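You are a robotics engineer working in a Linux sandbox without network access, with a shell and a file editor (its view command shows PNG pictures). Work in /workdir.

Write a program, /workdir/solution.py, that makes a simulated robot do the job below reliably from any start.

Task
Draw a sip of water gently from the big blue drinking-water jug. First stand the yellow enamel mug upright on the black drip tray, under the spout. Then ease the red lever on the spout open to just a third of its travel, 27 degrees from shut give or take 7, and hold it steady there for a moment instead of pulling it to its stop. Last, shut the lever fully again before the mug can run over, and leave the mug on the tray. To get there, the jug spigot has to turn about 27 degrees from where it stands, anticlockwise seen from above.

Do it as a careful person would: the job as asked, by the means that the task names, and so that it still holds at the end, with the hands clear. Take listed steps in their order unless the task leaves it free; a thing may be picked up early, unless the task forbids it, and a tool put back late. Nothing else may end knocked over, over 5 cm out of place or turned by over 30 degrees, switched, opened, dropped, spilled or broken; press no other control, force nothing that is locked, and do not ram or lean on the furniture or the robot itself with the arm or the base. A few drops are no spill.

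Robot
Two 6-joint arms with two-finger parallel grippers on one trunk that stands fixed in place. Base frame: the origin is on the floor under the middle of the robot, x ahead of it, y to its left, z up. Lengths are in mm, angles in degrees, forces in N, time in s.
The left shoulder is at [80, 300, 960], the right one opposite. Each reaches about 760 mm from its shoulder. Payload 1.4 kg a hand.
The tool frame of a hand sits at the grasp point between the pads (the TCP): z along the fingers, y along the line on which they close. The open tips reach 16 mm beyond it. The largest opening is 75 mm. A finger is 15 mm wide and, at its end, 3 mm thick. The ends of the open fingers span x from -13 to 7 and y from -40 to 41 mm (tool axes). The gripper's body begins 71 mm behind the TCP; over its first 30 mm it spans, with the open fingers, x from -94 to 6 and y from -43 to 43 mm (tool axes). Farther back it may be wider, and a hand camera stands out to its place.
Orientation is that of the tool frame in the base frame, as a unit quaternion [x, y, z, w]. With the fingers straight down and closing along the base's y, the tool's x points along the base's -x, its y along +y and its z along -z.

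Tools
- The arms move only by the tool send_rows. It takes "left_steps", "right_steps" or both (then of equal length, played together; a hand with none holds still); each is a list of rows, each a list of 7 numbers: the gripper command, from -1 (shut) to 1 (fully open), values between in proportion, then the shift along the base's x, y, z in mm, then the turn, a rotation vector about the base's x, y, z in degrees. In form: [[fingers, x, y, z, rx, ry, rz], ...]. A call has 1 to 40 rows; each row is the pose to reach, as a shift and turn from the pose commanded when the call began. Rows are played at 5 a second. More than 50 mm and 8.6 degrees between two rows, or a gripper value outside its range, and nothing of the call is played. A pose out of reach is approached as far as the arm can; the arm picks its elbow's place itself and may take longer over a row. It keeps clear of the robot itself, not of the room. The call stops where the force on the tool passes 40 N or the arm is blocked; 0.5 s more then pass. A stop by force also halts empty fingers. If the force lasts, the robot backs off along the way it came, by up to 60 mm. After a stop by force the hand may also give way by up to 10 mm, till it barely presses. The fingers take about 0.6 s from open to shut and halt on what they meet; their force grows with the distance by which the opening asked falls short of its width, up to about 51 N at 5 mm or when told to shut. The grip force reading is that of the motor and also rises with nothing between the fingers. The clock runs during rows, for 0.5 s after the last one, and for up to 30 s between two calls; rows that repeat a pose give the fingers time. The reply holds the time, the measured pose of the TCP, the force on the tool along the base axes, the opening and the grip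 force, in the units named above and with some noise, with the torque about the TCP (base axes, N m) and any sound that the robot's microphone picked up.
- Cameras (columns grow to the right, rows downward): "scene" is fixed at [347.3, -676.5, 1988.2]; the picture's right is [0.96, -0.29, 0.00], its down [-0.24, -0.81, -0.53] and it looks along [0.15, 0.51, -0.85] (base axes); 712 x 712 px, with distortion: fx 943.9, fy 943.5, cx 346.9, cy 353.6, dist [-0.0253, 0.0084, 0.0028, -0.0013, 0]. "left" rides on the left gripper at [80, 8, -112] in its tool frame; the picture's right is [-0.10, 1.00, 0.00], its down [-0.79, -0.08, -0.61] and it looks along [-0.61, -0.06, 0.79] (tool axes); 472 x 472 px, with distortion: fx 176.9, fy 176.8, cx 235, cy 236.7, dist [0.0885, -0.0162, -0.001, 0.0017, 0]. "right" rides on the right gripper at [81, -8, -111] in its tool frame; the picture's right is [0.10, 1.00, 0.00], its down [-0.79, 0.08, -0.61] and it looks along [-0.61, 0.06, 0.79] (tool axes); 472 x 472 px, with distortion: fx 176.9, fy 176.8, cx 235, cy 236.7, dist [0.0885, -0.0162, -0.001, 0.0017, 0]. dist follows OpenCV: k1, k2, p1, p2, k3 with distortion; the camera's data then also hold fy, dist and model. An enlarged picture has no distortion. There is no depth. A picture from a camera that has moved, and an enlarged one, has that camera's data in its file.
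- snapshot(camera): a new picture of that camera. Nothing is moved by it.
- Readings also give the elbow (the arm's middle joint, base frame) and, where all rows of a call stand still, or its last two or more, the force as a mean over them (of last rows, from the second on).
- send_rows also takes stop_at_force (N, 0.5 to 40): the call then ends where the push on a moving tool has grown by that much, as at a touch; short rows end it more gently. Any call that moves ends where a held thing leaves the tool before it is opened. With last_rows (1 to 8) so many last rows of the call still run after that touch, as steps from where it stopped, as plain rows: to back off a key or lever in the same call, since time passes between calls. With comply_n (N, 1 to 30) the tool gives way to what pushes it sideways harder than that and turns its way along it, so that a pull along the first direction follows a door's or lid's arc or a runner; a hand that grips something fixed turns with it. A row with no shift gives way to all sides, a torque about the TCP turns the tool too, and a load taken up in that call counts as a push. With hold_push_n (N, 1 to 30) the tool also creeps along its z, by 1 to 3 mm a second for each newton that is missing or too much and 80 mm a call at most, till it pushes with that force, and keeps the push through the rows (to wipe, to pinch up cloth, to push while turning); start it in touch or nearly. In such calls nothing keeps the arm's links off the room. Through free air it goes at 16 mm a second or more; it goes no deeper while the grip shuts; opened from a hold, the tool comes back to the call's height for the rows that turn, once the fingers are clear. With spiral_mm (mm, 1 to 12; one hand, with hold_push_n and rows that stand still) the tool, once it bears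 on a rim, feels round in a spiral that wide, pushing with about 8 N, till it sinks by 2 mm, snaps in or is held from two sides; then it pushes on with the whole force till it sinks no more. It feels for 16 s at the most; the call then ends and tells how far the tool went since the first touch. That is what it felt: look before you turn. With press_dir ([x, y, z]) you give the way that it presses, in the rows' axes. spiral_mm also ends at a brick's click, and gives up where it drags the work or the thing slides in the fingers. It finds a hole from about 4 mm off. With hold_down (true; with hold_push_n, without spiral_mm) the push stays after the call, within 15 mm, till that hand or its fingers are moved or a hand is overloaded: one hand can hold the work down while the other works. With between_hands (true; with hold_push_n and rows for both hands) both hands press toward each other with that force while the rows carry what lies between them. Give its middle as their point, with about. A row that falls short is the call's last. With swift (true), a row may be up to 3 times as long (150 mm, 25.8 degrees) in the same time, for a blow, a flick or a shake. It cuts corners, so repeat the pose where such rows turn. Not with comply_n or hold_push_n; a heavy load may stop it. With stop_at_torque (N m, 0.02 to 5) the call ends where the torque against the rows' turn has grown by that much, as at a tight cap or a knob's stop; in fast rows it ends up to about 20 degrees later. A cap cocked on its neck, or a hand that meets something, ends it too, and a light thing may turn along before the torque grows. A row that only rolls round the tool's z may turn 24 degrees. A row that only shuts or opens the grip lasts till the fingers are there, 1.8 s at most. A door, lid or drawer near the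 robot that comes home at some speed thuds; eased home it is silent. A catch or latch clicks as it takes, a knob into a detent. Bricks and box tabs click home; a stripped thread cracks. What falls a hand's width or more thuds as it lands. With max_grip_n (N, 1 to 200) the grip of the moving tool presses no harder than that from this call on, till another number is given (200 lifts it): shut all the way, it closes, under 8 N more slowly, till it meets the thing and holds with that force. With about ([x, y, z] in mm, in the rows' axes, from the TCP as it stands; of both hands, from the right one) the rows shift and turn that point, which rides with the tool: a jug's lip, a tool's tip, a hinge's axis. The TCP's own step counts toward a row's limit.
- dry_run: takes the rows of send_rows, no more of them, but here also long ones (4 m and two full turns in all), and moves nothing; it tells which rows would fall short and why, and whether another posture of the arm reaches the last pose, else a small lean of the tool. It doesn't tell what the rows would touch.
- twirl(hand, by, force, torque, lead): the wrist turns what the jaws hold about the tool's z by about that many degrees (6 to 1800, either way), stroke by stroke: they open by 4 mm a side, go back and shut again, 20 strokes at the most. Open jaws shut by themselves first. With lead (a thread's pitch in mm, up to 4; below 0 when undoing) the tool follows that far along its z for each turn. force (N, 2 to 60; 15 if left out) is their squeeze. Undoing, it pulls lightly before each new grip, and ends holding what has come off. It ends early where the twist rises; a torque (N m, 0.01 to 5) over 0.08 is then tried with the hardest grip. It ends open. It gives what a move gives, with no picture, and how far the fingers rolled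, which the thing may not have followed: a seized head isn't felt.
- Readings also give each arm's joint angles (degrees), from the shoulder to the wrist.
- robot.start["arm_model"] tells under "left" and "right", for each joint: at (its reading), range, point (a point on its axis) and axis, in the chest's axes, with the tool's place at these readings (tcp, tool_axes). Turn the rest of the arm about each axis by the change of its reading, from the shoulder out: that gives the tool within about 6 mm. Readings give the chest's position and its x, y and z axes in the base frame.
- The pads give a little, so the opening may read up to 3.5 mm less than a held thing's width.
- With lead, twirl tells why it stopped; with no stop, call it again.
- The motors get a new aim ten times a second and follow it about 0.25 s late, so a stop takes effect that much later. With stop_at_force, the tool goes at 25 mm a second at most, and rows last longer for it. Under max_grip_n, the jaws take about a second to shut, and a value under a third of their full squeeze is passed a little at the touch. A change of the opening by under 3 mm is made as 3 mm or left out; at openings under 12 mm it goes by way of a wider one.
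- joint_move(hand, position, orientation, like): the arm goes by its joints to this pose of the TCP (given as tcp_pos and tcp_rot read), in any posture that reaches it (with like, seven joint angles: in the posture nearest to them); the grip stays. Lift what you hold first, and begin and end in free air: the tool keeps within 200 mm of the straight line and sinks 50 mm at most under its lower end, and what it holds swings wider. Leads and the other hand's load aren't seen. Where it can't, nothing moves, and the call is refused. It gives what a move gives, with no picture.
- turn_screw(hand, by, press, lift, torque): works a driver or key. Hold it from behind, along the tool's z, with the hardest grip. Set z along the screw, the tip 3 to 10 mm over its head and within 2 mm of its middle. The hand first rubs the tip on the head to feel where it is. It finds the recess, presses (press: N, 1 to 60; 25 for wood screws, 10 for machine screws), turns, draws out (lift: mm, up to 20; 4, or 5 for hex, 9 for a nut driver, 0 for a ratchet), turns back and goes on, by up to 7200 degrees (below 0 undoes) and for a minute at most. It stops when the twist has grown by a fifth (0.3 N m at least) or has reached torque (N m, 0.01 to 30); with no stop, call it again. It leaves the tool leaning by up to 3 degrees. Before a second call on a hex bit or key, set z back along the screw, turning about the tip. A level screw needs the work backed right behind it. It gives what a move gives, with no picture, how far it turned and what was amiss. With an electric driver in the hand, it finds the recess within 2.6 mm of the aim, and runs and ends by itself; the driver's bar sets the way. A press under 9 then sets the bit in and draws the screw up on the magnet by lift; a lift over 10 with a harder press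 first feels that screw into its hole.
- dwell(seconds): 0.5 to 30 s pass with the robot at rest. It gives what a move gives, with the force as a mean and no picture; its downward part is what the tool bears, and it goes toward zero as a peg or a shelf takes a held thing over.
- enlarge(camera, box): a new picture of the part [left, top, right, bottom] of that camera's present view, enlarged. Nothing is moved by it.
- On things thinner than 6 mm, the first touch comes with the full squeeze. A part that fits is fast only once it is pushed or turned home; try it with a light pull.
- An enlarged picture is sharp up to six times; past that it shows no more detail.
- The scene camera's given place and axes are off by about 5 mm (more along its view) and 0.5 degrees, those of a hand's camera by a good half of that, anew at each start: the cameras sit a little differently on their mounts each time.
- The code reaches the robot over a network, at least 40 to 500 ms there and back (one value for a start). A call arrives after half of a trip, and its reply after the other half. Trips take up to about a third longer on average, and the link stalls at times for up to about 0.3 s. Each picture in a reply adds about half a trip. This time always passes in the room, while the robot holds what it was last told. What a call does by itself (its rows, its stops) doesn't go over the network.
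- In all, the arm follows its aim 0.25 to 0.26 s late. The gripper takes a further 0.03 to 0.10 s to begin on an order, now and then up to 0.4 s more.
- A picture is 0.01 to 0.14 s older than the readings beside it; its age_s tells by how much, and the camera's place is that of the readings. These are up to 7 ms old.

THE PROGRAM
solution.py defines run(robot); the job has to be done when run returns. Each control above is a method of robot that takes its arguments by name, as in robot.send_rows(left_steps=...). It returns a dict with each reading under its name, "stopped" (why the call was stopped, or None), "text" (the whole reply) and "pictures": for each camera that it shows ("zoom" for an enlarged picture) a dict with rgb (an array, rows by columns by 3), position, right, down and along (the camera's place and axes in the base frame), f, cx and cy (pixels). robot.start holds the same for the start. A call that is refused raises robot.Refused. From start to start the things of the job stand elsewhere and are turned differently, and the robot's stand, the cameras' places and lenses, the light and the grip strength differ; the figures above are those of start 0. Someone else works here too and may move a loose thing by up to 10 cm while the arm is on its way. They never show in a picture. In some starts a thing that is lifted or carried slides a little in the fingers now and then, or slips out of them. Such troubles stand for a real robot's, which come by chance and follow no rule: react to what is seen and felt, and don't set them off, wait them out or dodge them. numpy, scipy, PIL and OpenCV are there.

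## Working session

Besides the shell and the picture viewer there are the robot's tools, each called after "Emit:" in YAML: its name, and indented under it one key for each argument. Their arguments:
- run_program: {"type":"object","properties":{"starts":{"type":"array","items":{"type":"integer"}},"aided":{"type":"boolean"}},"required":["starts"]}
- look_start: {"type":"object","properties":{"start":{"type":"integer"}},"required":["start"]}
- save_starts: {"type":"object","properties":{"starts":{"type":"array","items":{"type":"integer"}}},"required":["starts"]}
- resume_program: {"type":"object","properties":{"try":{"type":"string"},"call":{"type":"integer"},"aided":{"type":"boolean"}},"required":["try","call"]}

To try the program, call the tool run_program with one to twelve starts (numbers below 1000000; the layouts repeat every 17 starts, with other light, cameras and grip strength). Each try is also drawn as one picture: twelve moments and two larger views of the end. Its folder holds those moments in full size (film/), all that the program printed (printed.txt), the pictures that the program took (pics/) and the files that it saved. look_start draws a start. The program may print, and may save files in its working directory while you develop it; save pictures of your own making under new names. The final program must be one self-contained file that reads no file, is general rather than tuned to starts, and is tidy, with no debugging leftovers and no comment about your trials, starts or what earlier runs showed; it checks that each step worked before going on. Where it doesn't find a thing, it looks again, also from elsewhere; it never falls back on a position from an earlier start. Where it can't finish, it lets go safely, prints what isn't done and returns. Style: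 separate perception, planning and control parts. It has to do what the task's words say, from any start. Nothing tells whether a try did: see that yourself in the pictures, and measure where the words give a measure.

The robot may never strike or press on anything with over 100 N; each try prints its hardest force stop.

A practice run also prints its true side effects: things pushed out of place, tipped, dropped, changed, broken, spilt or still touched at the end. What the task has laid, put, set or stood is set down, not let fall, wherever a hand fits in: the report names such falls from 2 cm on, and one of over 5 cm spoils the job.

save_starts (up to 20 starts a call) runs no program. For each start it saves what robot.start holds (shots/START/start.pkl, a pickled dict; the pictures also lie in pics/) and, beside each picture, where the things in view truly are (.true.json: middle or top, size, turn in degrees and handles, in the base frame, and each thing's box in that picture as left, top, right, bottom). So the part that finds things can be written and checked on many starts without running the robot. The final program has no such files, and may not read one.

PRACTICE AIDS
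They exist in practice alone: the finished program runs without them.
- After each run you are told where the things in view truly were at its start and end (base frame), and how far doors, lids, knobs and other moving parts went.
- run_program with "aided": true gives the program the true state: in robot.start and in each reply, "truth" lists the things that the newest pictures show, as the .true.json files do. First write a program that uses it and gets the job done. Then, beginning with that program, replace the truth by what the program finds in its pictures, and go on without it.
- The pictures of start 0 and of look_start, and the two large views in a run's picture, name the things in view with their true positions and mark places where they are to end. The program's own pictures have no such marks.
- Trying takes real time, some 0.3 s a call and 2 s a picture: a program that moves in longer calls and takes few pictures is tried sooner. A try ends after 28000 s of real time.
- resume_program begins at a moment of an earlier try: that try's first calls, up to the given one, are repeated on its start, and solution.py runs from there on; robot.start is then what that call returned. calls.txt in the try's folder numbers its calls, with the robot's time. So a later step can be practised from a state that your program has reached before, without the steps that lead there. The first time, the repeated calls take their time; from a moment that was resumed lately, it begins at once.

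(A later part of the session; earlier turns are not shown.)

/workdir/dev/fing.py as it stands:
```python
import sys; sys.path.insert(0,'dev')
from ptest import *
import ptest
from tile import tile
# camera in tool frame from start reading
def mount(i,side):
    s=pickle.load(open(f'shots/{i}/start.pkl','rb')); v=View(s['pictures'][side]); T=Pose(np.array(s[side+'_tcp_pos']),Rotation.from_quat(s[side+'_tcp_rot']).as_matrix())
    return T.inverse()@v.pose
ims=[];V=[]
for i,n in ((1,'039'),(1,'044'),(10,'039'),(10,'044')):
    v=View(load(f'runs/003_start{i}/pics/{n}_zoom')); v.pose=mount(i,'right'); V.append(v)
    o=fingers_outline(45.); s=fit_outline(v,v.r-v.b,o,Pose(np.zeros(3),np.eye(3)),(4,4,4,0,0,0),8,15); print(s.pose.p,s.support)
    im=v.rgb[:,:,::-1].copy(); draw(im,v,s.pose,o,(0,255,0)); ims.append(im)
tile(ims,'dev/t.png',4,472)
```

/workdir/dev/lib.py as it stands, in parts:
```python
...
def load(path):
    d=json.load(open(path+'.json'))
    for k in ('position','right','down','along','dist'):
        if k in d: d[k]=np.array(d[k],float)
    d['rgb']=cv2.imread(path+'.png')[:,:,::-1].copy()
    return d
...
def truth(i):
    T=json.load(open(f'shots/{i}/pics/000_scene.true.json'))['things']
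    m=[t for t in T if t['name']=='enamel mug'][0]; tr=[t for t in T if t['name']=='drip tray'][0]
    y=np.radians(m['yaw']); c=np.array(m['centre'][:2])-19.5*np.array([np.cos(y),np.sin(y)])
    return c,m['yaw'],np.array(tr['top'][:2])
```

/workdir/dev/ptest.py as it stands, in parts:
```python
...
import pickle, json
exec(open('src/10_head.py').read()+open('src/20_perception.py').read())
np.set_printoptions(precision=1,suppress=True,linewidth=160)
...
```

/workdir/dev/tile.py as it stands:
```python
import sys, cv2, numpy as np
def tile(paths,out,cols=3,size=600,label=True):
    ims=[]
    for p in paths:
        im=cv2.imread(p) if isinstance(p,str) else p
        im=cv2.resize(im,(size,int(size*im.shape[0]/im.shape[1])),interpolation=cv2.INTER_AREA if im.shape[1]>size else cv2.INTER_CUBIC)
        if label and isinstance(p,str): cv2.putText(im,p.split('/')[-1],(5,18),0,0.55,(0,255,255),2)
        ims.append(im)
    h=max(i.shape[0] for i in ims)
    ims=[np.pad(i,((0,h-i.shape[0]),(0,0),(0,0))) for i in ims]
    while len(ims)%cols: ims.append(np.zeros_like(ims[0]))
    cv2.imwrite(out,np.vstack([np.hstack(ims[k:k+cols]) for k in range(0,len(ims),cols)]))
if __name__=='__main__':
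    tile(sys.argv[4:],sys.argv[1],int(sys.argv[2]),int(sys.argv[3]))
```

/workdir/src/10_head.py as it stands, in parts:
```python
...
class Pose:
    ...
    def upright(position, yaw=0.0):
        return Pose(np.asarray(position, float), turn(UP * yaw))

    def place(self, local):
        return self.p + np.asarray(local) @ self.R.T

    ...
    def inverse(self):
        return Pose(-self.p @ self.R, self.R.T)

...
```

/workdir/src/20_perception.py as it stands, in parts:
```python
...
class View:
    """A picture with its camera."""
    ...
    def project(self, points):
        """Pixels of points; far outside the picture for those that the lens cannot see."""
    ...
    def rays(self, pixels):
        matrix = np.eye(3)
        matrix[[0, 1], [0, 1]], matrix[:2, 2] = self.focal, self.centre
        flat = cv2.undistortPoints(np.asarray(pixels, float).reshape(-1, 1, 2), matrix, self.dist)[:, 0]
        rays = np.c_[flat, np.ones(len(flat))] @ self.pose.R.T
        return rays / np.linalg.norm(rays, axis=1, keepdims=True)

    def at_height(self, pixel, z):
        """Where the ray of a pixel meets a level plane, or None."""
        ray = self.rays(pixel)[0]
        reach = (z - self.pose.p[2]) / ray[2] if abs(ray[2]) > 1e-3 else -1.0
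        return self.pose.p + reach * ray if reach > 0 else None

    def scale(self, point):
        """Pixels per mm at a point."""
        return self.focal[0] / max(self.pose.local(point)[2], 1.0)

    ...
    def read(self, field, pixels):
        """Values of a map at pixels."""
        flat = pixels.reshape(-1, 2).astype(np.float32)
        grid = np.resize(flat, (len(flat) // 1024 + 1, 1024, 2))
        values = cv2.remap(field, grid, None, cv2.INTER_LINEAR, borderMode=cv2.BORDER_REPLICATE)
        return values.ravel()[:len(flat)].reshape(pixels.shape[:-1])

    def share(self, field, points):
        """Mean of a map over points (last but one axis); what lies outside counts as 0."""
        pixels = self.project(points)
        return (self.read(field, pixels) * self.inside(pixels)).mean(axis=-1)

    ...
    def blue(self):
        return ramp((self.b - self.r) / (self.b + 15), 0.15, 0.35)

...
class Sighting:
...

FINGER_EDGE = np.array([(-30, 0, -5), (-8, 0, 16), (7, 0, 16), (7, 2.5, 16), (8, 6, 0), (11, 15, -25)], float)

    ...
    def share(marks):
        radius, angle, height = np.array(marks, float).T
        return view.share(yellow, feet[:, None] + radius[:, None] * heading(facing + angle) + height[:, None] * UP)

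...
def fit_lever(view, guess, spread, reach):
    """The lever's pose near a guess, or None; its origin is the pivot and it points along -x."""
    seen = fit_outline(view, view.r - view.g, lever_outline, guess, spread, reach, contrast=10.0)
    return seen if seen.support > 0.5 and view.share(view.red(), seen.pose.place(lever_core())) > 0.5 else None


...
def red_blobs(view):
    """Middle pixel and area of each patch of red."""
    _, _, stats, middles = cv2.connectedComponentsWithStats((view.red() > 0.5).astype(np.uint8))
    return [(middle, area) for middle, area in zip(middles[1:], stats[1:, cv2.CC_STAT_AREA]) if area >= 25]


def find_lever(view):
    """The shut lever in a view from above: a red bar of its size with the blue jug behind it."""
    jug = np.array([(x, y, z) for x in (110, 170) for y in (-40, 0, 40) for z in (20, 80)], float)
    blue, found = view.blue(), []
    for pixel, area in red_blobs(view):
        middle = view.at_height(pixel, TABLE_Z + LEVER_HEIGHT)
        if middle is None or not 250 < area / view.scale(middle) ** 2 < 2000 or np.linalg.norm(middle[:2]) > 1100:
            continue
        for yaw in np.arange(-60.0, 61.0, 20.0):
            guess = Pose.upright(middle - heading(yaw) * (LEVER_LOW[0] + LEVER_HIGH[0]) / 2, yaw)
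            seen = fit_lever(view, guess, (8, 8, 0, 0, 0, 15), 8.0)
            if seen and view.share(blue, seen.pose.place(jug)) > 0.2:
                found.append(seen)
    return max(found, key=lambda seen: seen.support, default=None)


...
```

```bash
cd /workdir && time python3 dev/ptest.py; python3 dev/tile.py dev/t.png 2 700 runs/003_start1/pics/039_zoom.png runs/003_start1/pics/044_zoom.png runs/003_start10/pics/039_zoom.png runs/003_start10/pics/044_zoom.png; ls runs/003_start1/pics | tr '\n' ' '
```

```text
 0 lever [ 0.4 -3.8] yaw  -0.3 s 1.00 | tray [ 0.9 -1.3] -0.1 s 0.93 | mug [ 1.5 -1. ] s 0.79 handle   -2 2.9 0.2s
 1 lever [ -1.8 -16.6] yaw   1.4 s 1.00 | tray [0.5 1.6] -0.4 s 0.66 | mug [-0.   0.2] s 0.74 handle    5 3.3 0.2s
 2 lever [-2.7  5.7] yaw  -0.7 s 1.00 | tray [-1.6  0.7] -0.6 s 0.92 | mug [-3.   5.1] s 0.80 handle    0 0.3 0.3s
 3 lever [5.7 8.4] yaw  -0.9 s 1.00 | tray [2. 1.]  0.2 s 0.74 | mug [-0.2  0.1] s 0.68 handle    2 2.8 0.1s
 4 lever [15.8 13.5] yaw   0.5 s 1.00 | tray [ 2.7 -1.2]  0.1 s 0.68 | mug [-1.6 -0.1] s 0.73 handle    0 0.1 0.3s
 5 lever [ 4.3 -4.6] yaw  -0.5 s 1.00 | tray [-0.5  2.6]  0.2 s 0.84 | mug [-1.   4.7] s 0.80 handle    1 -1.2 0.2s
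 6 lever [3.9 2.3] yaw   0.2 s 1.00 | tray [1.8 1.1]  0.2 s 0.92 | mug [-0.9  1.2] s 0.73 handle    1 0.3 0.1s
 7 lever [ 5.6 12.1] yaw   0.4 s 1.00 | tray [-0.1 -2.5] -0.2 s 0.66 | mug [-5.4  0.3] s 0.86 handle    2 1.5 0.2s
8 NO LEVER
 9 lever [ 1.6 -1.4] yaw  -0.4 s 1.00 | tray [ 2.7 -0.2] -1.0 s 0.53 | mug [3.2 3.5] s 0.87 handle    1 0.8 0.1s
10 lever [ 5.8 12.6] yaw  -0.2 s 1.00 | tray [1.2 2.2] -0.2 s 0.94 | mug [0.1 5.1] s 0.77 handle    3 1.5 0.2s
11 lever [9.7 4. ] yaw  -0.6 s 1.00 | tray [-0.3 -0.4] -0.7 s 0.64 | mug [1.4 3.1] s 0.83 handle   -4 2.9 0.3s
12 lever [ 3.2 -6.6] yaw  -1.6 s 1.00 | tray [0.3 4.1] -0.1 s 0.65 | mug [0.9 5.4] s 0.88 handle  134 0.3 0.2s
13 lever [-13.8  -4.9] yaw  -0.8 s 1.00 | tray [ 1.2 -1.2] -0.3 s 0.43 | mug [1.9 0.1] s 0.65 handle    3 3.2 0.1s
14 lever [10.5  3. ] yaw  -0.6 s 1.00 | tray [-0.  -0.8]  0.2 s 0.83 | mug [-1.1  3.8] s 0.80 handle    3 1.6 0.3s
15 lever [1.6 3. ] yaw  -0.9 s 1.00 | tray [ 1.  -1.9] -0.0 s 0.51 | mug [0.7 2.4] s 0.88 handle -180 -0.3 0.1s
16 NO LEVER
17 lever [ 1.6 -0.7] yaw   0.1 s 1.00 | tray [ 1.5 -1.5]  0.2 s 0.86 | mug [ 1.6 -1.9] s 0.81 handle   -2 2.7 0.3s
18 lever [13.4  3.8] yaw   0.5 s 1.00 | tray [ 1.2 -2.8] -0.1 s 0.88 | mug [-2.9 -1.9] s 0.83 handle    1 2.1 0.3s
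19 lever [-11.8   6.3] yaw   0.3 s 1.00 | tray [-0.4  0.7] -0.1 s 0.92 | mug [-1.9  2.1] s 0.81 handle    4 0.7 0.2s
20 lever [0.9 1. ] yaw  -0.6 s 1.00 | tray [ 1.2 -0.6] -0.2 s 0.88 | NO MUG 0.1s
21 lever [-2.1 -6.5] yaw  -1.2 s 1.00 | tray [ 3.6 -2.4] -0.1 s 0.77 | mug [ 1.  -1.9] s 0.53 handle    0 3.4 0.1s
22 lever [ 2.2 -0.7] yaw  -0.5 s 1.00 | tray [ 0.3 -2. ] -0.1 s 0.85 | mug [-0.2 -1.8] s 0.58 handle    1 1.1 0.1s
23 lever [-1.1 -0.5] yaw  -0.4 s 1.00 | tray [ 0.3 -1. ] -0.0 s 0.46 | mug [-3.1 -1.2] s 0.74 handle   -3 0.4 0.1s
24 lever [ -0.7 -13.4] yaw  -0.6 s 1.00 | tray [ 0.1 -3.1] -0.9 s 0.62 | mug [-0.4  1. ] s 0.87 handle    6 1.5 0.2s
25 lever [ 0.5 11.5] yaw   0.8 s 1.00 | tray [3.  0.8]  0.6 s 0.83 | mug [ 1.2 -0.7] s 0.60 handle    3 -0.2 0.1s
26 lever [-4.3 13.9] yaw  -0.7 s 1.00 | tray [-15.4  -0.9] -0.3 s 0.62 | mug [-1.5  3.1] s 0.81 handle   -3 1.6 0.1s
27 lever [-2.4 -4.7] yaw  -0.5 s 1.00 | tray [ 0.7 -2.3]  0.2 s 0.89 | mug [-1.4 -0.5] s 0.86 handle   -1 0.4 0.1s
28 lever [ 2.5 -0.1] yaw  -1.2 s 1.00 | tray [1.7 2.6] -0.5 s 0.58 | mug [3.2 3.3] s 0.70 handle   -4 3.9 0.2s
29 lever [4.8 5.6] yaw   0.6 s 1.00 | tray [ 2.8 -1. ]  0.3 s 0.88 | mug [-0.2 -0.4] s 0.84 handle    2 1.9 0.1s
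30 lever [5.1 1.6] yaw  -0.4 s 1.00 | tray [ 0.6 -0.3] -0.6 s 0.91 | mug [2.1 2.7] s 0.85 handle   -1 0.1 0.2s
31 lever [-9.7  6.7] yaw  -0.5 s 1.00 | tray [0.3 0.4]  0.0 s 0.59 | mug [-3.3  2.9] s 0.90 handle    3 1.8 0.3s
32 lever [ 2.1 -3.2] yaw   0.1 s 1.00 | tray [ 2.  -0.9]  0.1 s 0.82 | mug [1.8 2.7] s 0.85 handle  152 -1.2 0.2s
33 lever [-2.2 -3.1] yaw  -0.9 s 1.00 | tray [ 6.2 -4.2] -0.1 s 0.46 | mug [3.5 3.9] s 0.77 handle  163 -0.3 0.3s
34 lever [15.6  5.5] yaw  -0.2 s 1.00 | tray [ 1.  -2.5] -0.7 s 0.76 | mug [2.4 1.5] s 0.77 handle   -2 3.5 0.3s
35 lever [-3.8  8.4] yaw  -0.3 s 1.00 | tray [0.9 2.5] -0.5 s 0.75 | mug [0.8 2.6] s 0.81 handle    1 1.1 0.2s
36 lever [-4.   4.7] yaw  -0.0 s 1.00 | tray [ 0.6 -0.9] -0.6 s 0.84 | mug [-2.6  1.6] s 0.82 handle    0 1.6 0.2s
37 lever [17.5  8.5] yaw  -0.0 s 1.00 | tray [ 4.8 -2.1]  1.1 s 0.76 | mug [2.2 3.2] s 0.84 handle  -30 -0.9 0.1s
38 lever [1.1 4.6] yaw   0.8 s 1.00 | tray [2.6 0.2] -0.0 s 0.82 | mug [ 0.2 -0.8] s 0.67 handle    0 0.8 0.1s
39 lever [6.1 2.9] yaw  -0.9 s 1.00 | tray [0.9 1.5]  0.3 s 0.83 | mug [-0.3  0.1] s 0.74 handle    9 -0.8 0.1s
40 lever [ 3.6 -2. ] yaw  -0.9 s 1.00 | tray [1.1 1.9] -0.4 s 0.98 | mug [-2.1  3.9] s 0.70 handle   -3 0.4 0.2s
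41 lever [-9.  -0.1] yaw  -1.9 s 1.00 | tray [-0.8  1.5]  0.2 s 0.73 | NO MUG 0.1s
42 lever [3.9 1.6] yaw  -0.9 s 1.00 | tray [-20.8  -0.3] -0.4 s 0.67 | mug [0.4 3.9] s 0.82 handle   -1 -0.9 0.1s
43 lever [-8.8 12.2] yaw  -0.6 s 1.00 | tray [-0.7 -0.8]  0.2 s 0.55 | mug [-2.6  2.7] s 0.78 handle    1 1.7 0.2s
44 lever [ 7.4 -1.1] yaw   0.1 s 1.00 | tray [ 2.2 -1.6] -0.2 s 0.95 | mug [1.5 1.5] s 0.84 handle    7 1.6 0.2s
45 lever [  4.4 -13.9] yaw  -0.9 s 1.00 | tray [0.2 1.3] -0.0 s 0.96 | mug [-0.3  0.8] s 0.81 handle    0 -0.3 0.1s
46 lever [-2.5  6.1] yaw  -0.8 s 1.00 | tray [0.9 1.9]  0.6 s 0.88 | mug [-0.4  2.6] s 0.86 handle  134 -0.4 0.1s
47 lever [-0.9 -1.7] yaw  -1.2 s 1.00 | tray [ 0.6 -0.8]  0.2 s 0.85 | mug [0.1 0.7] s 0.91 handle   -5 0.7 0.1s
48 lever [ 3.2 -5.7] yaw  -0.5 s 1.00 | tray [2.5 0.2] -1.0 s 0.87 | mug [1.9 3.5] s 0.74 handle    3 2.4 0.3s
49 lever [1.4 7.3] yaw  -0.6 s 1.00 | tray [ 0.6 -3.4]  0.5 s 0.75 | mug [-0.3  1.6] s 0.89 handle  168 -0.2 0.1s
50 lever [-0.   3.5] yaw  -0.9 s 1.00 | tray [ 0.1 -2.7] -0.2 s 0.94 | NO MUG 0.2s
51 lever [ 4.7 -4. ] yaw  -0.2 s 1.00 | tray [2.7 1.7] -0.6 s 0.65 | mug [5.6 0.3] s 0.81 handle   -2 3.0 0.2s
52 lever [ 4.4 -4.1] yaw  -0.3 s 1.00 | tray [-0.5  0.4] -0.4 s 0.92 | mug [-1.  2.] s 0.82 handle    1 1.3 0.1s
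53 lever [ 9.7 -7.6] yaw  -0.1 s 1.00 | tray [ 3.  -0.1] -0.4 s 0.95 | mug [1.4 1.1] s 0.61 handle    0 1.1 0.1s
54 lever [1.3 0.8] yaw  -1.2 s 1.00 | tray [1.2 1.7] -0.4 s 0.83 | mug [0.5 3.6] s 0.77 handle  166 -0.4 0.1s
55 lever [10.5  4.4] yaw  -0.1 s 1.00 | tray [3.4 0.7] -0.1 s 0.56 | mug [1.  0.8] s 0.85 handle    4 0.9 0.2s
56 lever [-5.8 -6.5] yaw  -1.0 s 1.00 | tray [0.  0.5] -0.5 s 0.82 | mug [2.  0.3] s 0.65 handle   -3 1.2 0.1s
000_left.json 000_left.png 000_right.json 000_right.png 000_scene.json 000_scene.png 001_scene.json 001_scene.png 006_right.json 006_right.png 009_right.json 009_right.png 012_right.json 012_right.png 013_scene.json 013_scene.png 015_scene.json 015_scene.png 016_right.json 016_right.png 018_scene.json 018_scene.png 019_right.json 019_right.png 021_scene.json 021_scene.png 022_right.json 022_right.png 024_scene.json 024_scene.png 025_right.json 025_right.png 027_scene.json 027_scene.png 029_scene.json 029_scene.png 032_scene.json 032_scene.png 035_right.json 035_right.png 038_right.json 038_right.png 039_zoom.json 039_zoom.png 043_right.json 043_right.png 044_zoom.json 044_zoom.png 046_scene.json 046_scene.png 047_zoom.json 047_zoom.png 049_right.json 049_right.png 051_right.json 051_right.png 053_right.json 053_right.png 056_right.json 056_right.png 058_right.json 058_right.png 060_right.json 060_right.png 062_right.json 062_right.png 065_right.json 065_right.png 067_right.json 067_right.png 070_scene.json 070_scene.png 
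real	0m10.812s
user	0m10.646s
sys	0m0.264s
```

View /workdir/dev/t.png

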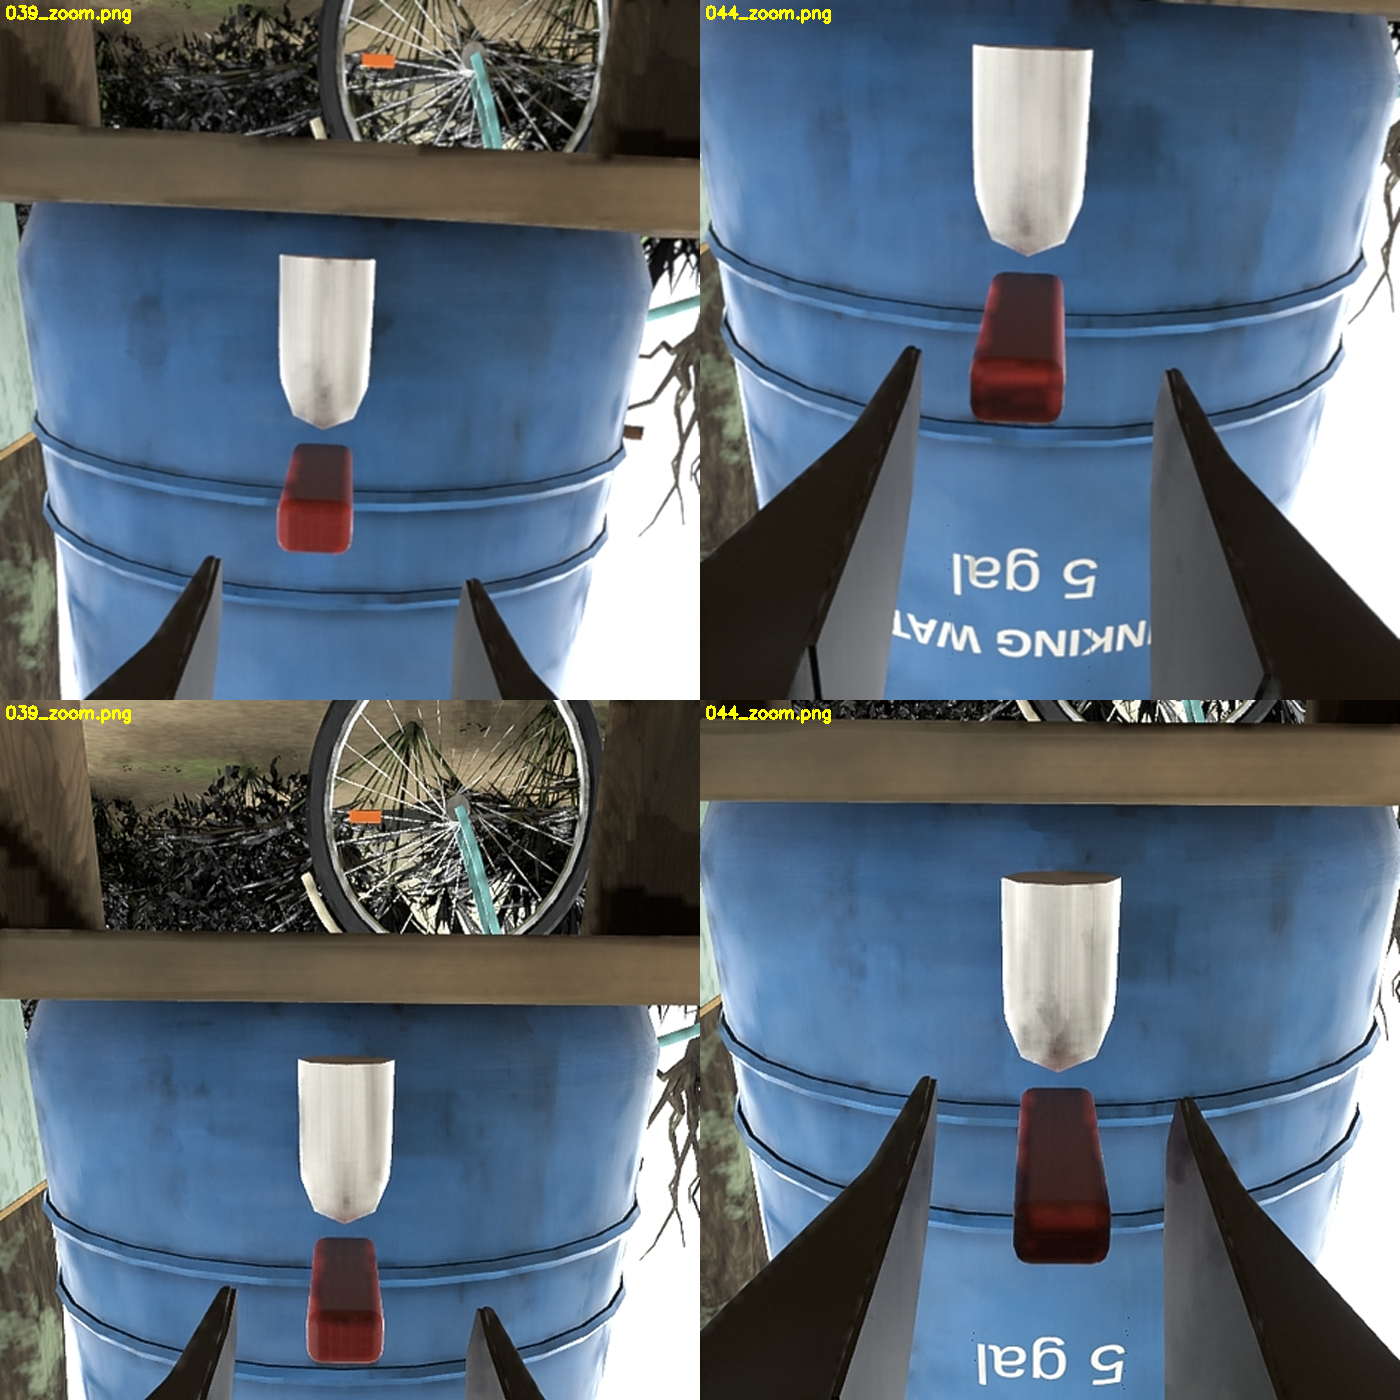

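```bash
cd /workdir && cat > dev/fing2.py <<'EOF'
import sys; sys.path.insert(0,'dev')
from ptest import *
def mount(i,side):
    s=pickle.load(open(f'shots/{i}/start.pkl','rb')); v=View(s['pictures'][side]); T=Pose(np.array(s[side+'_tcp_pos']),Rotation.from_quat(s[side+'_tcp_rot']).as_matrix())
    return T.inverse()@v.pose
k=472/700
data={1:dict(tips=[(216,346),(471,369)],outer=[[(185,385),(155,430),(100,495),(0,622)],[(500,417),(533,467),(600,548),(700,675)]],inner=[[(221,360),(219,410),(205,550),(190,680)],[(460,390),(452,440),(450,520),(450,600)]]),
      10:dict(tips=[(231,376),(487,398)],outer=[[],[]],inner=[[],[]])}
for i,n in ((1,'044'),(10,'044')):
    v=View(load(f'runs/003_start{i}/pics/{n}_zoom')); print(v.focal,v.centre,v.dist); v.pose=mount(i,'right'); w=44.8; print(v.pose.p)
    d=data[i]; tips=np.array(d['tips'])*k
    T=np.array([[7,-w/2-1.2,16],[7,w/2+1.2,16]]); print(v.project(T),tips)
    r=least_squares(lambda d:np.r_[(v.project(T+d)-tips).ravel(),d*.01],np.zeros(3)); print('shift',r.x,r.fun[:4])
    eye=v.pose.p-r.x
    for sg,o,inn in zip((-1,1),d['outer'],d['inner']):
        for u in o:
            ro=v.rays([np.array(u)*k])[0]; nrm=np.array([1,0,.1]); t=(8.6-nrm@eye)/(nrm@ro); P=eye+t*ro; print('o',np.array((P[0],sg*P[1]-w/2,P[2])))
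        for u in inn:
            ro=v.rays([np.array(u)*k])[0]; t=(sg*w/2-eye[1])/ro[1]; P=eye+t*ro; print('i',np.array((P[0],sg*P[1]-w/2,P[2])))
EOF
python3 dev/fing2.py; grep -n "grip\|width" runs/003_start1/printed.txt | head; sed -n 36,48p runs/003_start1/calls.txt | cut -c1-250
```

```text
[531.6 531.6] [233.6 312. ] [0. 0. 0. 0. 0.]
[  79.5   -7.7 -111.2]
[[149.2 230. ]
 [321.1 245.2]] [[145.6 233.3]
 [317.6 248.8]]
shift [-0.8 -0.9 -0.6] [-0.   0.2  0.  -0.2]
o [ 8.6  4.1 -0.3]
o [ 10.1   6.  -15.4]
o [ 11.9   9.6 -32.8]
o [ 14.2  13.8 -56.4]
i [ 5.5  0.  13.8]
i [-3.6  0.  11. ]
i [-21.    0.   -8.2]
i [-33.7   0.  -26.9]
o [ 8.8  3.5 -2.1]
o [ 10.3   5.9 -17.2]
o [ 12.2  10.7 -36.1]
o [ 14.3  15.6 -57.4]
i [ 2.3  0.  15.8]
i [-7.6 -0.  13.2]
i [-17.    0.    0.4]
i [-24.5   0.  -12.9]
[531.6 531.6] [233.6 312. ] [0. 0. 0. 0. 0.]
[  80.4   -7.9 -111.5]
[[149.6 233.1]
 [320.6 247.6]] [[155.8 253.5]
 [328.4 268.4]]
shift [-3.5  2.2 -4.7] [-0.   0.3  0.  -0.3]
11:  grip 4.6 59.5
21:  grip 30.4 0.1
32:  grip 16.2 15.9
57:left_width: 74.9
65:right_width: 16.8
72:  grip 44.6 0.1
36 28.7 s send_rows
37 28.7 s snapshot
38 28.8 s enlarge
39 30.4 s send_rows
40 31.2 s send_rows
41 31.4 s snapshot
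42 31.5 s enlarge
43 34.5 s send_rows
44 34.6 s snapshot
45 34.7 s enlarge
46 36.1 s send_rows
47 36.2 s snapshot
48 37.8 s send_rows
```

```bash
cd /workdir && cat > dev/x.py <<'EOF'
import sys; sys.path.insert(0,'dev')
from ptest import *
from tile import tile
ims=[]
for i in (8,16,33,50):
    s=pickle.load(open(f'shots/{i}/start.pkl','rb')); v=View(s['pictures']['scene']); m,y,t=truth(i)
    c=v.project(np.array([t[0]-10,t[1],1048.])); print(i,c,[(p,a) for p,a in red_blobs(v) if np.linalg.norm(p-c)<50], v.scale(np.array([t[0]-10,t[1],1048.])))
    x,y=c.astype(int); ims.append(cv2.resize(v.rgb[y-50:y+50,x-50:x+50,::-1],(400,400),interpolation=cv2.INTER_CUBIC))
    print(v.rgb[y-3:y+4:3,x-3:x+4:3].reshape(-1,3).tolist())
tile(ims,'dev/t.png',4,400)
EOF
python3 dev/x.py
```

```text
8 [554.6 365.2] [(array([553. , 359.8]), np.int32(1134))] 1.1490276575621472
[[133, 49, 44], [124, 46, 42], [115, 45, 41], [119, 40, 35], [122, 44, 39], [119, 44, 40], [110, 46, 36], [119, 50, 41], [116, 47, 39]]
16 [550.2 364.1] [(array([545.9, 363.2]), np.int32(1294))] 1.182712557036945
[[204, 89, 84], [196, 80, 78], [191, 79, 74], [198, 76, 73], [198, 85, 79], [190, 79, 74], [166, 53, 49], [169, 62, 58], [161, 61, 54]]
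33 [516. 268.] [(array([513.5, 270.4]), np.int32(580))] 0.7634006209136008
[[168, 77, 68], [175, 72, 64], [177, 72, 63], [176, 73, 63], [171, 68, 59], [172, 68, 60], [163, 61, 52], [151, 49, 40], [142, 42, 33]]
50 [545.2 367.3] [(array([541. , 366.1]), np.int32(815))] 0.9968871609393037
[[143, 55, 56], [131, 48, 47], [126, 50, 46], [119, 38, 35], [125, 47, 43], [112, 39, 37], [121, 41, 40], [115, 38, 35], [105, 35, 31]]
```

View /workdir/dev/t.png

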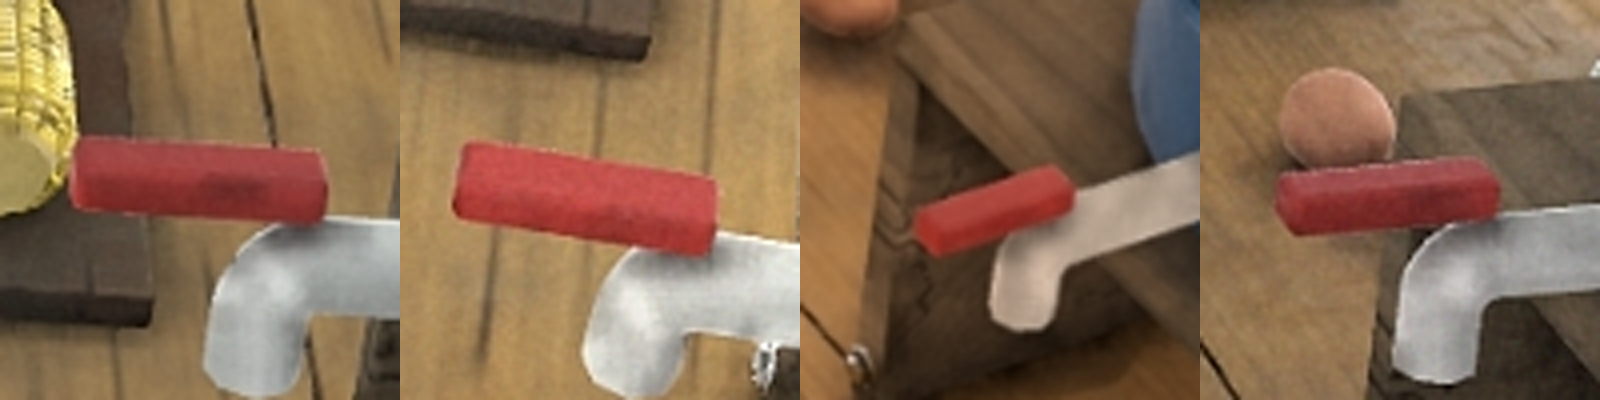

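```bash
cd /workdir && cat > dev/x.py <<'EOF'
import sys; sys.path.insert(0,'dev')
from ptest import *
res=[]
for i in range(57):
    s=pickle.load(open(f'shots/{i}/start.pkl','rb')); v=View(s['pictures']['scene']); m,y,t=truth(i)
    c=v.project(np.array([t[0]-10,t[1],1048.])); p=min(red_blobs(v),key=lambda b:np.linalg.norm(b[0]-c))[0]
    mid=v.at_height(p,1048); L=fit_lever(v,Pose.upright(mid+[22,0,0]),(8,8,0,0,0,15),8)
    o=[]
    for xs,zs in (((110,170),(20,80)),((85,110),(-20,20)),((90,130),(-30,0,30))):
        jug=np.array([(x, y, z) for x in xs for y in (-40, 0, 40) for z in zs], float); o.append(v.share(v.blue(),L.pose.place(jug))); 
    res.append(o)
    if min(o)<.5: print(i,np.round(o,2),v.project(L.pose.place([90,0,0])))
EOF
python3 dev/x.py
```

```text
8 [0.1 0.8 0.5] [683.4 367.7]
13 [0.3 0.9 0.8] [ 49.4 431.7]
16 [0.  0.8 0.5] [681.4 384.7]
23 [0.2 0.8 0.7] [ 41.9 481.2]
27 [0.2 1.  0.5] [673.8 392. ]
28 [0.4 1.  0.9] [653.7 350. ]
38 [0.4 0.9 0.9] [655.9 284.1]
41 [0.2 0.9 0.7] [671.9 368.6]
42 [0.2 0.9 0.7] [666.3 483.4]
46 [0.4 1.  0.8] [657.3 380. ]
```

```bash
cd /workdir && python3 - <<'EOF'
p='src/20_perception.py'; s=open(p).read()
s=s.replace("for x in (110, 170) for y in (-40, 0, 40) for z in (20, 80)]","for x in (85, 110) for y in (-40, 0, 40) for z in (-20, 20)]").replace("seen.pose.place(jug)) > 0.2","seen.pose.place(jug)) > 0.25")
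s=s.replace("FINGER_EDGE = np.array([(-30, 0, -5), (-8, 0, 16), (7, 0, 16), (7, 2.5, 16), (8, 6, 0), (11, 15, -25)], float)",
"""FINGER_EDGE = np.array([(-24, 0, -12), (-17, 0, -1), (-7, 0, 12.5), (0, 0, 15.5), (7, 0, 16), (7, 2.3, 16),
                        (8.6, 3.8, 0), (10.2, 6, -16), (12, 10, -34)], float)""")
open(p,'w').write(s)
EOF
sed -i 's/fingers_outline(45.)/fingers_outline(44.7)/' dev/fing.py; python3 dev/fing.py; cut -c1-200 runs/003_start1/printed.txt | sed -n 1,52p; cut -c1-200 runs/003_start10/printed.txt | sed -n 1,52p
```

```text
[ 0.2 -1.2 -0.2] 0.6610296794178078
[ 0.2 -1.2  0. ] 0.911250174130588
[-3.2  1.7 -2.4] 0.5092830455424981
[-3.3  1.8 -1.8] 0.9023187245418657
  MUG [517.  124.7 840. ] -121.0 tilt 0 [800.0, 880.0]
29.817606786448117 right 1 45 30
  go [ 395.7 -297.6  974.1] err [ 1.   0.5 -0.9] [-0.   0.3  0.2] F [4.5, -0.7, 0.6] t 1.6 q [  0.5   5.4 100.3  54.6  90.    0.2]
  go [454.8 116.2 938. ] err [-1.7 -5.2  1. ] [ 0.3  0.6 -0.7] F [-6.6, -6.2, 0.7] t 5.0 q [ 46.8  27.7 105.2 -20.7  92.2   1.4]
  go [454.8 116.2 938. ] err [ 0.3 -0.7 -0.2] [ 0.1 -0.3  0.1] F [-5.1, -6.0, 0.2] t 5.9 q [ 47.   28.7 104.5 -21.4  91.9   0.5]
  go [483.1 144.5 908. ] err [0.3 2.2 4.3] [ 0.2 -0.6 -0. ] F [-6.4, -7.3, 0.9] t 7.0 q [ 47.   39.4  93.5 -21.5  91.8   0.5]
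  go [483.1 144.5 908. ] err [0.4 1.7 1.5] [ 0.  -0.3  0.3] F [-2.2, -2.8, 1.3] t 7.7 q [ 46.9  39.7  93.4 -21.3  91.6   0.4]
  go [490.2 151.6 878. ] err [-1.3  0.8 -3. ] [-0.4  0.3  0.2] F [-4.2, -4.7, 1.4] t 9.4 q [ 46.9  45.2  91.8 -24.5  91.7   0.6]
  go [490.2 151.6 878. ] err [ 0.1  1.1 -0.4] [ 0.1 -0.1  0.1] F [-1.6, -0.8, 1.5] t 10.2 q [ 46.8  45.2  91.9 -25.1  91.6   0.6]
  MUG [517.  124.7 840. ] -121.0 tilt 0 [800.0, 880.0]
  grip 4.6 59.5
  MUG [510.8 131.9 840. ] -120.0 tilt 1 [799.0, 881.0]
  go [490.2 151.6 908. ] err [ -4.2  -4.4 -25. ] [-1.9  2.   0.1] F [3.3, 3.1, -5.6] t 13.2 q [ 46.8  43.2  91.2 -19.8  91.5   0.7]
  MUG [503.8 126.9 842. ] -120.0 tilt 3 [799.0, 885.0]
  go [621.4   2.9 908. ] err [-0.8  2.6 15.4] [ 0.9 -0.8 -0.2] F [-4.1, -2.6, -0.7] t 16.8 q [ 28.2  42.8  85.2 -17.3  88.4  -0.2]
  MUG [634.8 -19.2 883. ] -135.0 tilt 4 [838.0, 929.0]
  go [656.   22.9 898. ] err [-0.4  0.6 -0.8] [ 0.4  0.  -0.3] F [-12.1, -4.9, -0.4] t 18.6 q [ 28.1  54.3  69.4 -11.8  88.3  -0.3]
  MUG [668.8  -1.2 857. ] -135.0 tilt 4 [813.0, 902.0]
  go [656.   22.9 881. ] err [0.5 0.9 3.7] [-0.3  0.3  0. ] F [-6.8, -4.1, 0.9] t 20.2 q [ 28.1  55.7  69.3 -12.7  88.2  -0.8]
  MUG [669.8  -1.2 845. ] -135.0 tilt 3 [802.0, 889.0]
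  grip 30.4 0.1
  MUG [669.    1.5 844. ] -136.0 tilt 0 [804.0, 884.0]
  go [638.7  12.9 903. ] err [ 3.9  0.8 -6.2] [-0.1 -0.3  0.1] F [7.5, 4.1, -1.6] t 22.8 q [ 27.9  50.6  76.7 -15.5  88.1  -1. ]
  go [552.1 -37.1 928. ] err [1.  0.5 1.4] [ 0.  -0.5 -0. ] F [5.9, 4.2, -0.6] t 24.1 q [ 27.5  27.  109.5 -24.8  87.8  -1.1]
  MUG [669.    1.5 844. ] -136.0 tilt 0 [804.0, 884.0]
  go [ 557.  -10. 1048.] err [-1.5 -4.3  8.4] [ 0.1 -0.9  0.2] F [-6.7, -6.1, -1.5] t 26.0 q [ 40.1  23.5  94.3 -16.  129.3   7.6]
  go [ 557.  -10. 1048.] err [ 0.9 -0.4 -0.5] [ 0.1  0.1 -0.1] F [-6.0, -5.8, -2.2] t 26.8 q [ 40.3  25.   93.  -14.8 129.6   8.6]
  go [ 607.  -10. 1048.] err [-2.   1.3  2.2] [ 0.6 -0.  -0.2] F [-7.0, -6.0, -1.3] t 27.9 q [ 36.8  33.3  80.2 -11.1 126.3   8. ]
  go [ 607.  -10. 1048.] err [-0.1  1.9 -0.1] [-0.4  0.1  0.3] F [-1.1, -0.2, 0.8] t 28.7 q [ 36.7  33.8  79.8 -11.1 125.8   7. ]
  go [ 647.  -10. 1048.] err [-0.2 -0.4  1.1] [ 0.  -0.  -0.4] F [-11.0, -8.6, -2.1] t 30.4 q [ 34.   41.8  66.7  -6.5 123.8   6.8]
  go [ 647.  -10. 1048.] err [0.2 0.1 1. ] [-0.  -0.1 -0.2] F [-7.7, -4.0, -0.7] t 31.2 q [ 34.   41.8  66.7  -6.5 123.5   6.6]
  grip 16.2 15.9
lever -0.0
  go [ 650.1  -18.6 1048.8] err [ 0.1 -0.7  0.2] [-0.3 -0.1 -1.7] F [3.5, 4.3, 2.6] t 36.1 q [ 30.8  38.4  73.  -10.8 112.3   3. ]
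asked 10 lever 6.7 []
  go [ 652.1  -24.5 1048.8] err [-0.5 -3.  -0.4] [-0.4  0.4 -0.1] F [-1.7, 0.8, 2.7] t 37.8 q [ 26.4  35.9  76.7 -12.2  96.5   0.3]
asked 20 lever 18.1 []
  go [ 654.1  -28.4 1048.8] err [-1.7 -1.6 -0.3] [-0.5  0.8  0.6] F [-6.6, -3.6, 1.8] t 39.1 q [ 23.6  35.7  76.7 -11.7  86.2  -1.4]
asked 27 lever 25.6 []
  go [ 654.1  -28.4 1048.8] err [-1.8 -1.4 -0.3] [-0.4  0.8  0.5] F [-6.2, -3.6, 2.7] t 40.0 q [ 23.7  35.7  76.8 -11.8  86.3  -1.4]
asked 27 lever 25.6 []
  go [ 654.1  -28.4 1048.8] err [-1.6 -1.3 -0.4] [-0.3  0.5  0.3] F [-7.8, -5.0, 4.9] t 40.8 q [ 23.7  35.7  76.9 -12.2  86.5  -1.3]
asked 27 lever 25.5 []
  go [ 654.1  -28.4 1048.8] err [-1.4 -1.2 -0.6] [-0.3  0.4  0.2] F [-12.0, -7.2, 4.4] t 41.7 q [ 23.8  35.8  77.1 -12.5  86.6  -1.3]
asked 27 lever 25.5 []
  go [ 650.9  -21.6 1048.8] err [-0.2  0.2 -0.8] [-0.6 -1.2 -0.9] F [-13.3, -6.7, 1.9] t 43.4 q [ 29.   36.9  76.5 -14.2 104.9   0.8]
asked 15 lever 12.3 []
  go [ 649.1  -12.4 1048.8] err [ 1.1  1.  -0.5] [-0.9 -0.7 -0.2] F [-13.9, -8.7, -0.9] t 45.3 q [ 33.9  42.4  66.6  -8.  123.9   4.6]
asked 0 lever -0.0 []
  go [ 649.   -10.5 1048.8] err [ 1.1 -0.2  0.1] [-0.2 -0.2  0.6] F [-8.7, -5.5, 0.6] t 46.4 q [ 34.4  43.4  64.   -5.4 126.2   6.3]
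asked -3 lever -0.0 []
clock: 46.4
  MUG [535.4  86.1 840. ] 153.0 tilt 0 [800.0, 880.0]
29.934486226728286 right -1 35 20
  go [ 397.  -302.6  974.2] err [ 1.3 -0.6 -0.5] [-0.1  0.3 -0. ] F [1.7, 1.2, -1.0] t 1.8 q [-0.5  5.8 99.7 54.8 89.9 -0.5]
  go [516.2  26.3 938. ] err [-2.9 -4.6  1.2] [ 0.2  0.3 -0.2] F [-4.9, -5.0, 0.3] t 4.7 q [ 35.5  25.3 109.1 -22.2  90.4   0.5]
  go [516.2  26.3 938. ] err [ 0.2  1.5 -0.8] [0.3 0.1 0.2] F [-3.1, -3.3, 0.6] t 5.5 q [ 35.8  26.6 107.8 -22.5  90.5   0.5]
  go [549.   49.3 908. ] err [0.3 1.7 1.7] [ 0.3 -0.   0. ] F [-6.4, -3.8, 0.8] t 6.5 q [ 35.8  37.2  97.7 -23.   90.7   0.5]
  go [549.   49.3 908. ] err [0.8 1.6 2.3] [ 0.1 -0.3 -0. ] F [-2.5, -1.7, -1.7] t 7.3 q [ 35.8  37.2  97.7 -23.2  90.9   0.3]
  go [557.2  55.  878. ] err [-1.3 -0.   1.6] [ 0.2 -0.3 -0.1] F [-5.2, -3.0, 1.0] t 8.9 q [ 35.8  42.2  97.  -27.5  90.8   0.3]
  go [557.2  55.  878. ] err [ 1.3 -0.4  0.8] [-0.  -0.1  0.1] F [-0.7, -0.1, 0.7] t 9.7 q [ 35.6  42.6  96.2 -26.9  90.5   0. ]
  MUG [536.4  87.1 840. ] 153.0 tilt 0 [800.0, 880.0]
  grip 7.5 57.3
  MUG [538.3  82.3 843. ] 160.0 tilt 4 [799.0, 887.0]
  go [557.2  55.  908. ] err [ -4.8  -3.3 -25.6] [-1.9  2.1  0.1] F [0.0, 0.2, -2.8] t 12.8 q [ 35.7  41.   95.3 -21.5  90.6   0. ]
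  MUG [529.3  76.3 843. ] 160.0 tilt 4 [799.0, 887.0]
  go [700.4 -59.4 908. ] err [-2.2  2.1  9. ] [-0.7 -0.2  0.4] F [-13.0, -4.9, -0.4] t 16.4 q [21.1 53.9 65.4 -7.4 90.8 -0.4]
  MUG [688.4 -21.  876. ] 142.0 tilt 6 [831.0, 921.0]
  go [738.  -45.7 898. ] err [1.8 1.5 0.8] [ 0.2 -0.  -0.1] F [-17.2, -6.1, -0.8] t 18.3 q [20.8 70.1 38.3  3.5 90.8  0.5]
  MUG [730.4  -8.  859. ] 142.0 tilt 7 [814.0, 903.0]
  go [738.  -45.7 881. ] err [3.7 1.8 8. ] [ 0.8 -1.6 -0. ] F [15.3, 6.9, -0.3] t 19.8 q [20.7 70.1 41.9 -1.8 90.5  0.5]
  MUG [733.4  -7.  848. ] 142.0 tilt 8 [802.0, 894.0]
  grip 29.6 0.1
  MUG [739.3  -7.3 844. ] 133.0 tilt 0 [804.0, 884.0]
  go [719.2 -52.5 903. ] err [-1.4 -0.5 -9.8] [-0.1  1.2  0.1] F [14.1, 6.5, -0.8] t 22.4 q [20.6 62.  54.6 -3.4 90.3  0.5]
  go [625.2 -86.8 928. ] err [ 2.7 -1.2  4.2] [-0.   0.3 -0.3] F [6.8, 4.0, -1.3] t 23.7 q [ 20.6  35.7  94.1 -17.4  90.6   0.4]
  MUG [732.  -24.5 844. ] 108.0 tilt 0 [804.0, 884.0]
  go [ 607.  -10. 1048.] err [ 0.1 -4.1  3.5] [-0.5 -0.8  0.2] F [-6.8, -5.8, -2.1] t 25.5 q [ 36.3  32.8  81.3 -12.7 125.6   6.3]
  go [ 607.  -10. 1048.] err [ 0.1 -0.8  7.7] [ 0.7 -0.6 -0.3] F [-3.6, -5.8, -1.1] t 26.2 q [ 36.5  33.1  79.9 -11.4 126.1   7.6]
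  go [ 657.  -10. 1048.] err [-1.7  4.2  0.4] [-0.1 -0.   0.1] F [-10.5, -6.0, -2.0] t 27.3 q [ 33.8  44.3  62.5  -5.  123.3   6.5]
  go [ 657.  -10. 1048.] err [0.1 1.5 0.6] [-0.1 -0.   0.1] F [-5.1, -1.7, 0.0] t 28.1 q [ 33.5  44.3  62.6  -5.1 122.9   6.4]
  go [ 697.  -10. 1048.] err [-1.3  0.3 -1.2] [0.1 0.2 0.1] F [-16.4, -7.3, -4.0] t 29.6 q [ 31.2  55.3  42.9   3.6 120.6   6.1]
  go [ 697.  -10. 1048.] err [ 0.1 -1.2 -0.1] [ 0.1  0.1 -0.1] F [-5.2, -2.0, -1.3] t 30.4 q [ 31.   55.5  42.4   3.8 120.5   6. ]
  grip 16.5 16.7
lever 1.0
  go [ 698.   -16.5 1046.9] err [1.5 1.3 0.9] [-0.3 -1.  -0.3] F [5.5, 4.5, 2.2] t 35.6 q [ 28.1  50.8  52.   -2.9 108.2   2.2]
asked 10 lever 9.0 []
  go [ 699.7  -22.9 1046.9] err [2.1 1.6 1.5] [-0.2 -0.9  0.6] F [7.4, 4.5, 1.4] t 37.2 q [24.4 48.7 55.8 -4.9 93.8 -0.2]
asked 20 lever 19.9 []
  go [ 701.5  -27.1 1046.9] err [2.  2.4 1. ] [ 0.3 -1.2 -0.3] F [10.8, 6.1, -0.4] t 38.5 q [22.2 48.5 56.5 -5.9 85.5 -1.4]
asked 27 lever 26.1 []
  go [ 701.5  -27.1 1046.9] err [2.  2.  1.1] [ 0.3 -1.2  0. ] F [7.1, 6.8, 0.0] t 39.4 q [22.  48.5 56.5 -5.8 84.9 -1.4]
asked 27 lever 26.4 []
  go [ 701.5  -27.1 1046.9] err [1.5 1.6 1.5] [ 0.3 -1.   0.2] F [12.0, 7.1, 0.5] t 40.2 q [22.  48.4 56.2 -5.1 85.  -1.4]
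asked 27 lever 26.4 []
  go [ 701.5  -27.1 1046.9] err [1.3 1.2 1.2] [ 0.1 -0.5  0.1] F [6.2, 5.5, 0.1] t 41.1 q [22.  48.5 55.9 -4.5 84.9 -1.4]
asked 27 lever 26.3 []
  go [ 698.7  -19.7 1046.9] err [-0.1  0.2  1. ] [1.6 0.6 2.2] F [1.3, 0.4, -0.2] t 42.8 q [25.4 48.6 55.1 -3.1 97.6  2.8]
asked 15 lever 16.9 []
  go [ 697.4  -10.  1046.9] err [-2.6  1.5  0.4] [3.  2.3 1. ] F [-4.9, -4.8, -0.1] t 44.9 q [ 30.6  56.   39.4   8.9 118.2   9.5]
asked 0 lever 0.4 []
  go [ 697.5   -8.  1046.9] err [-3.2 -0.6  0.3] [-0.   1.  -0.2] F [-5.2, -4.8, -0.1] t 46.1 q [ 32.   58.8  34.9   9.9 124.4   7.3]
asked -3 lever -0.0 []
clock: 46.1
```

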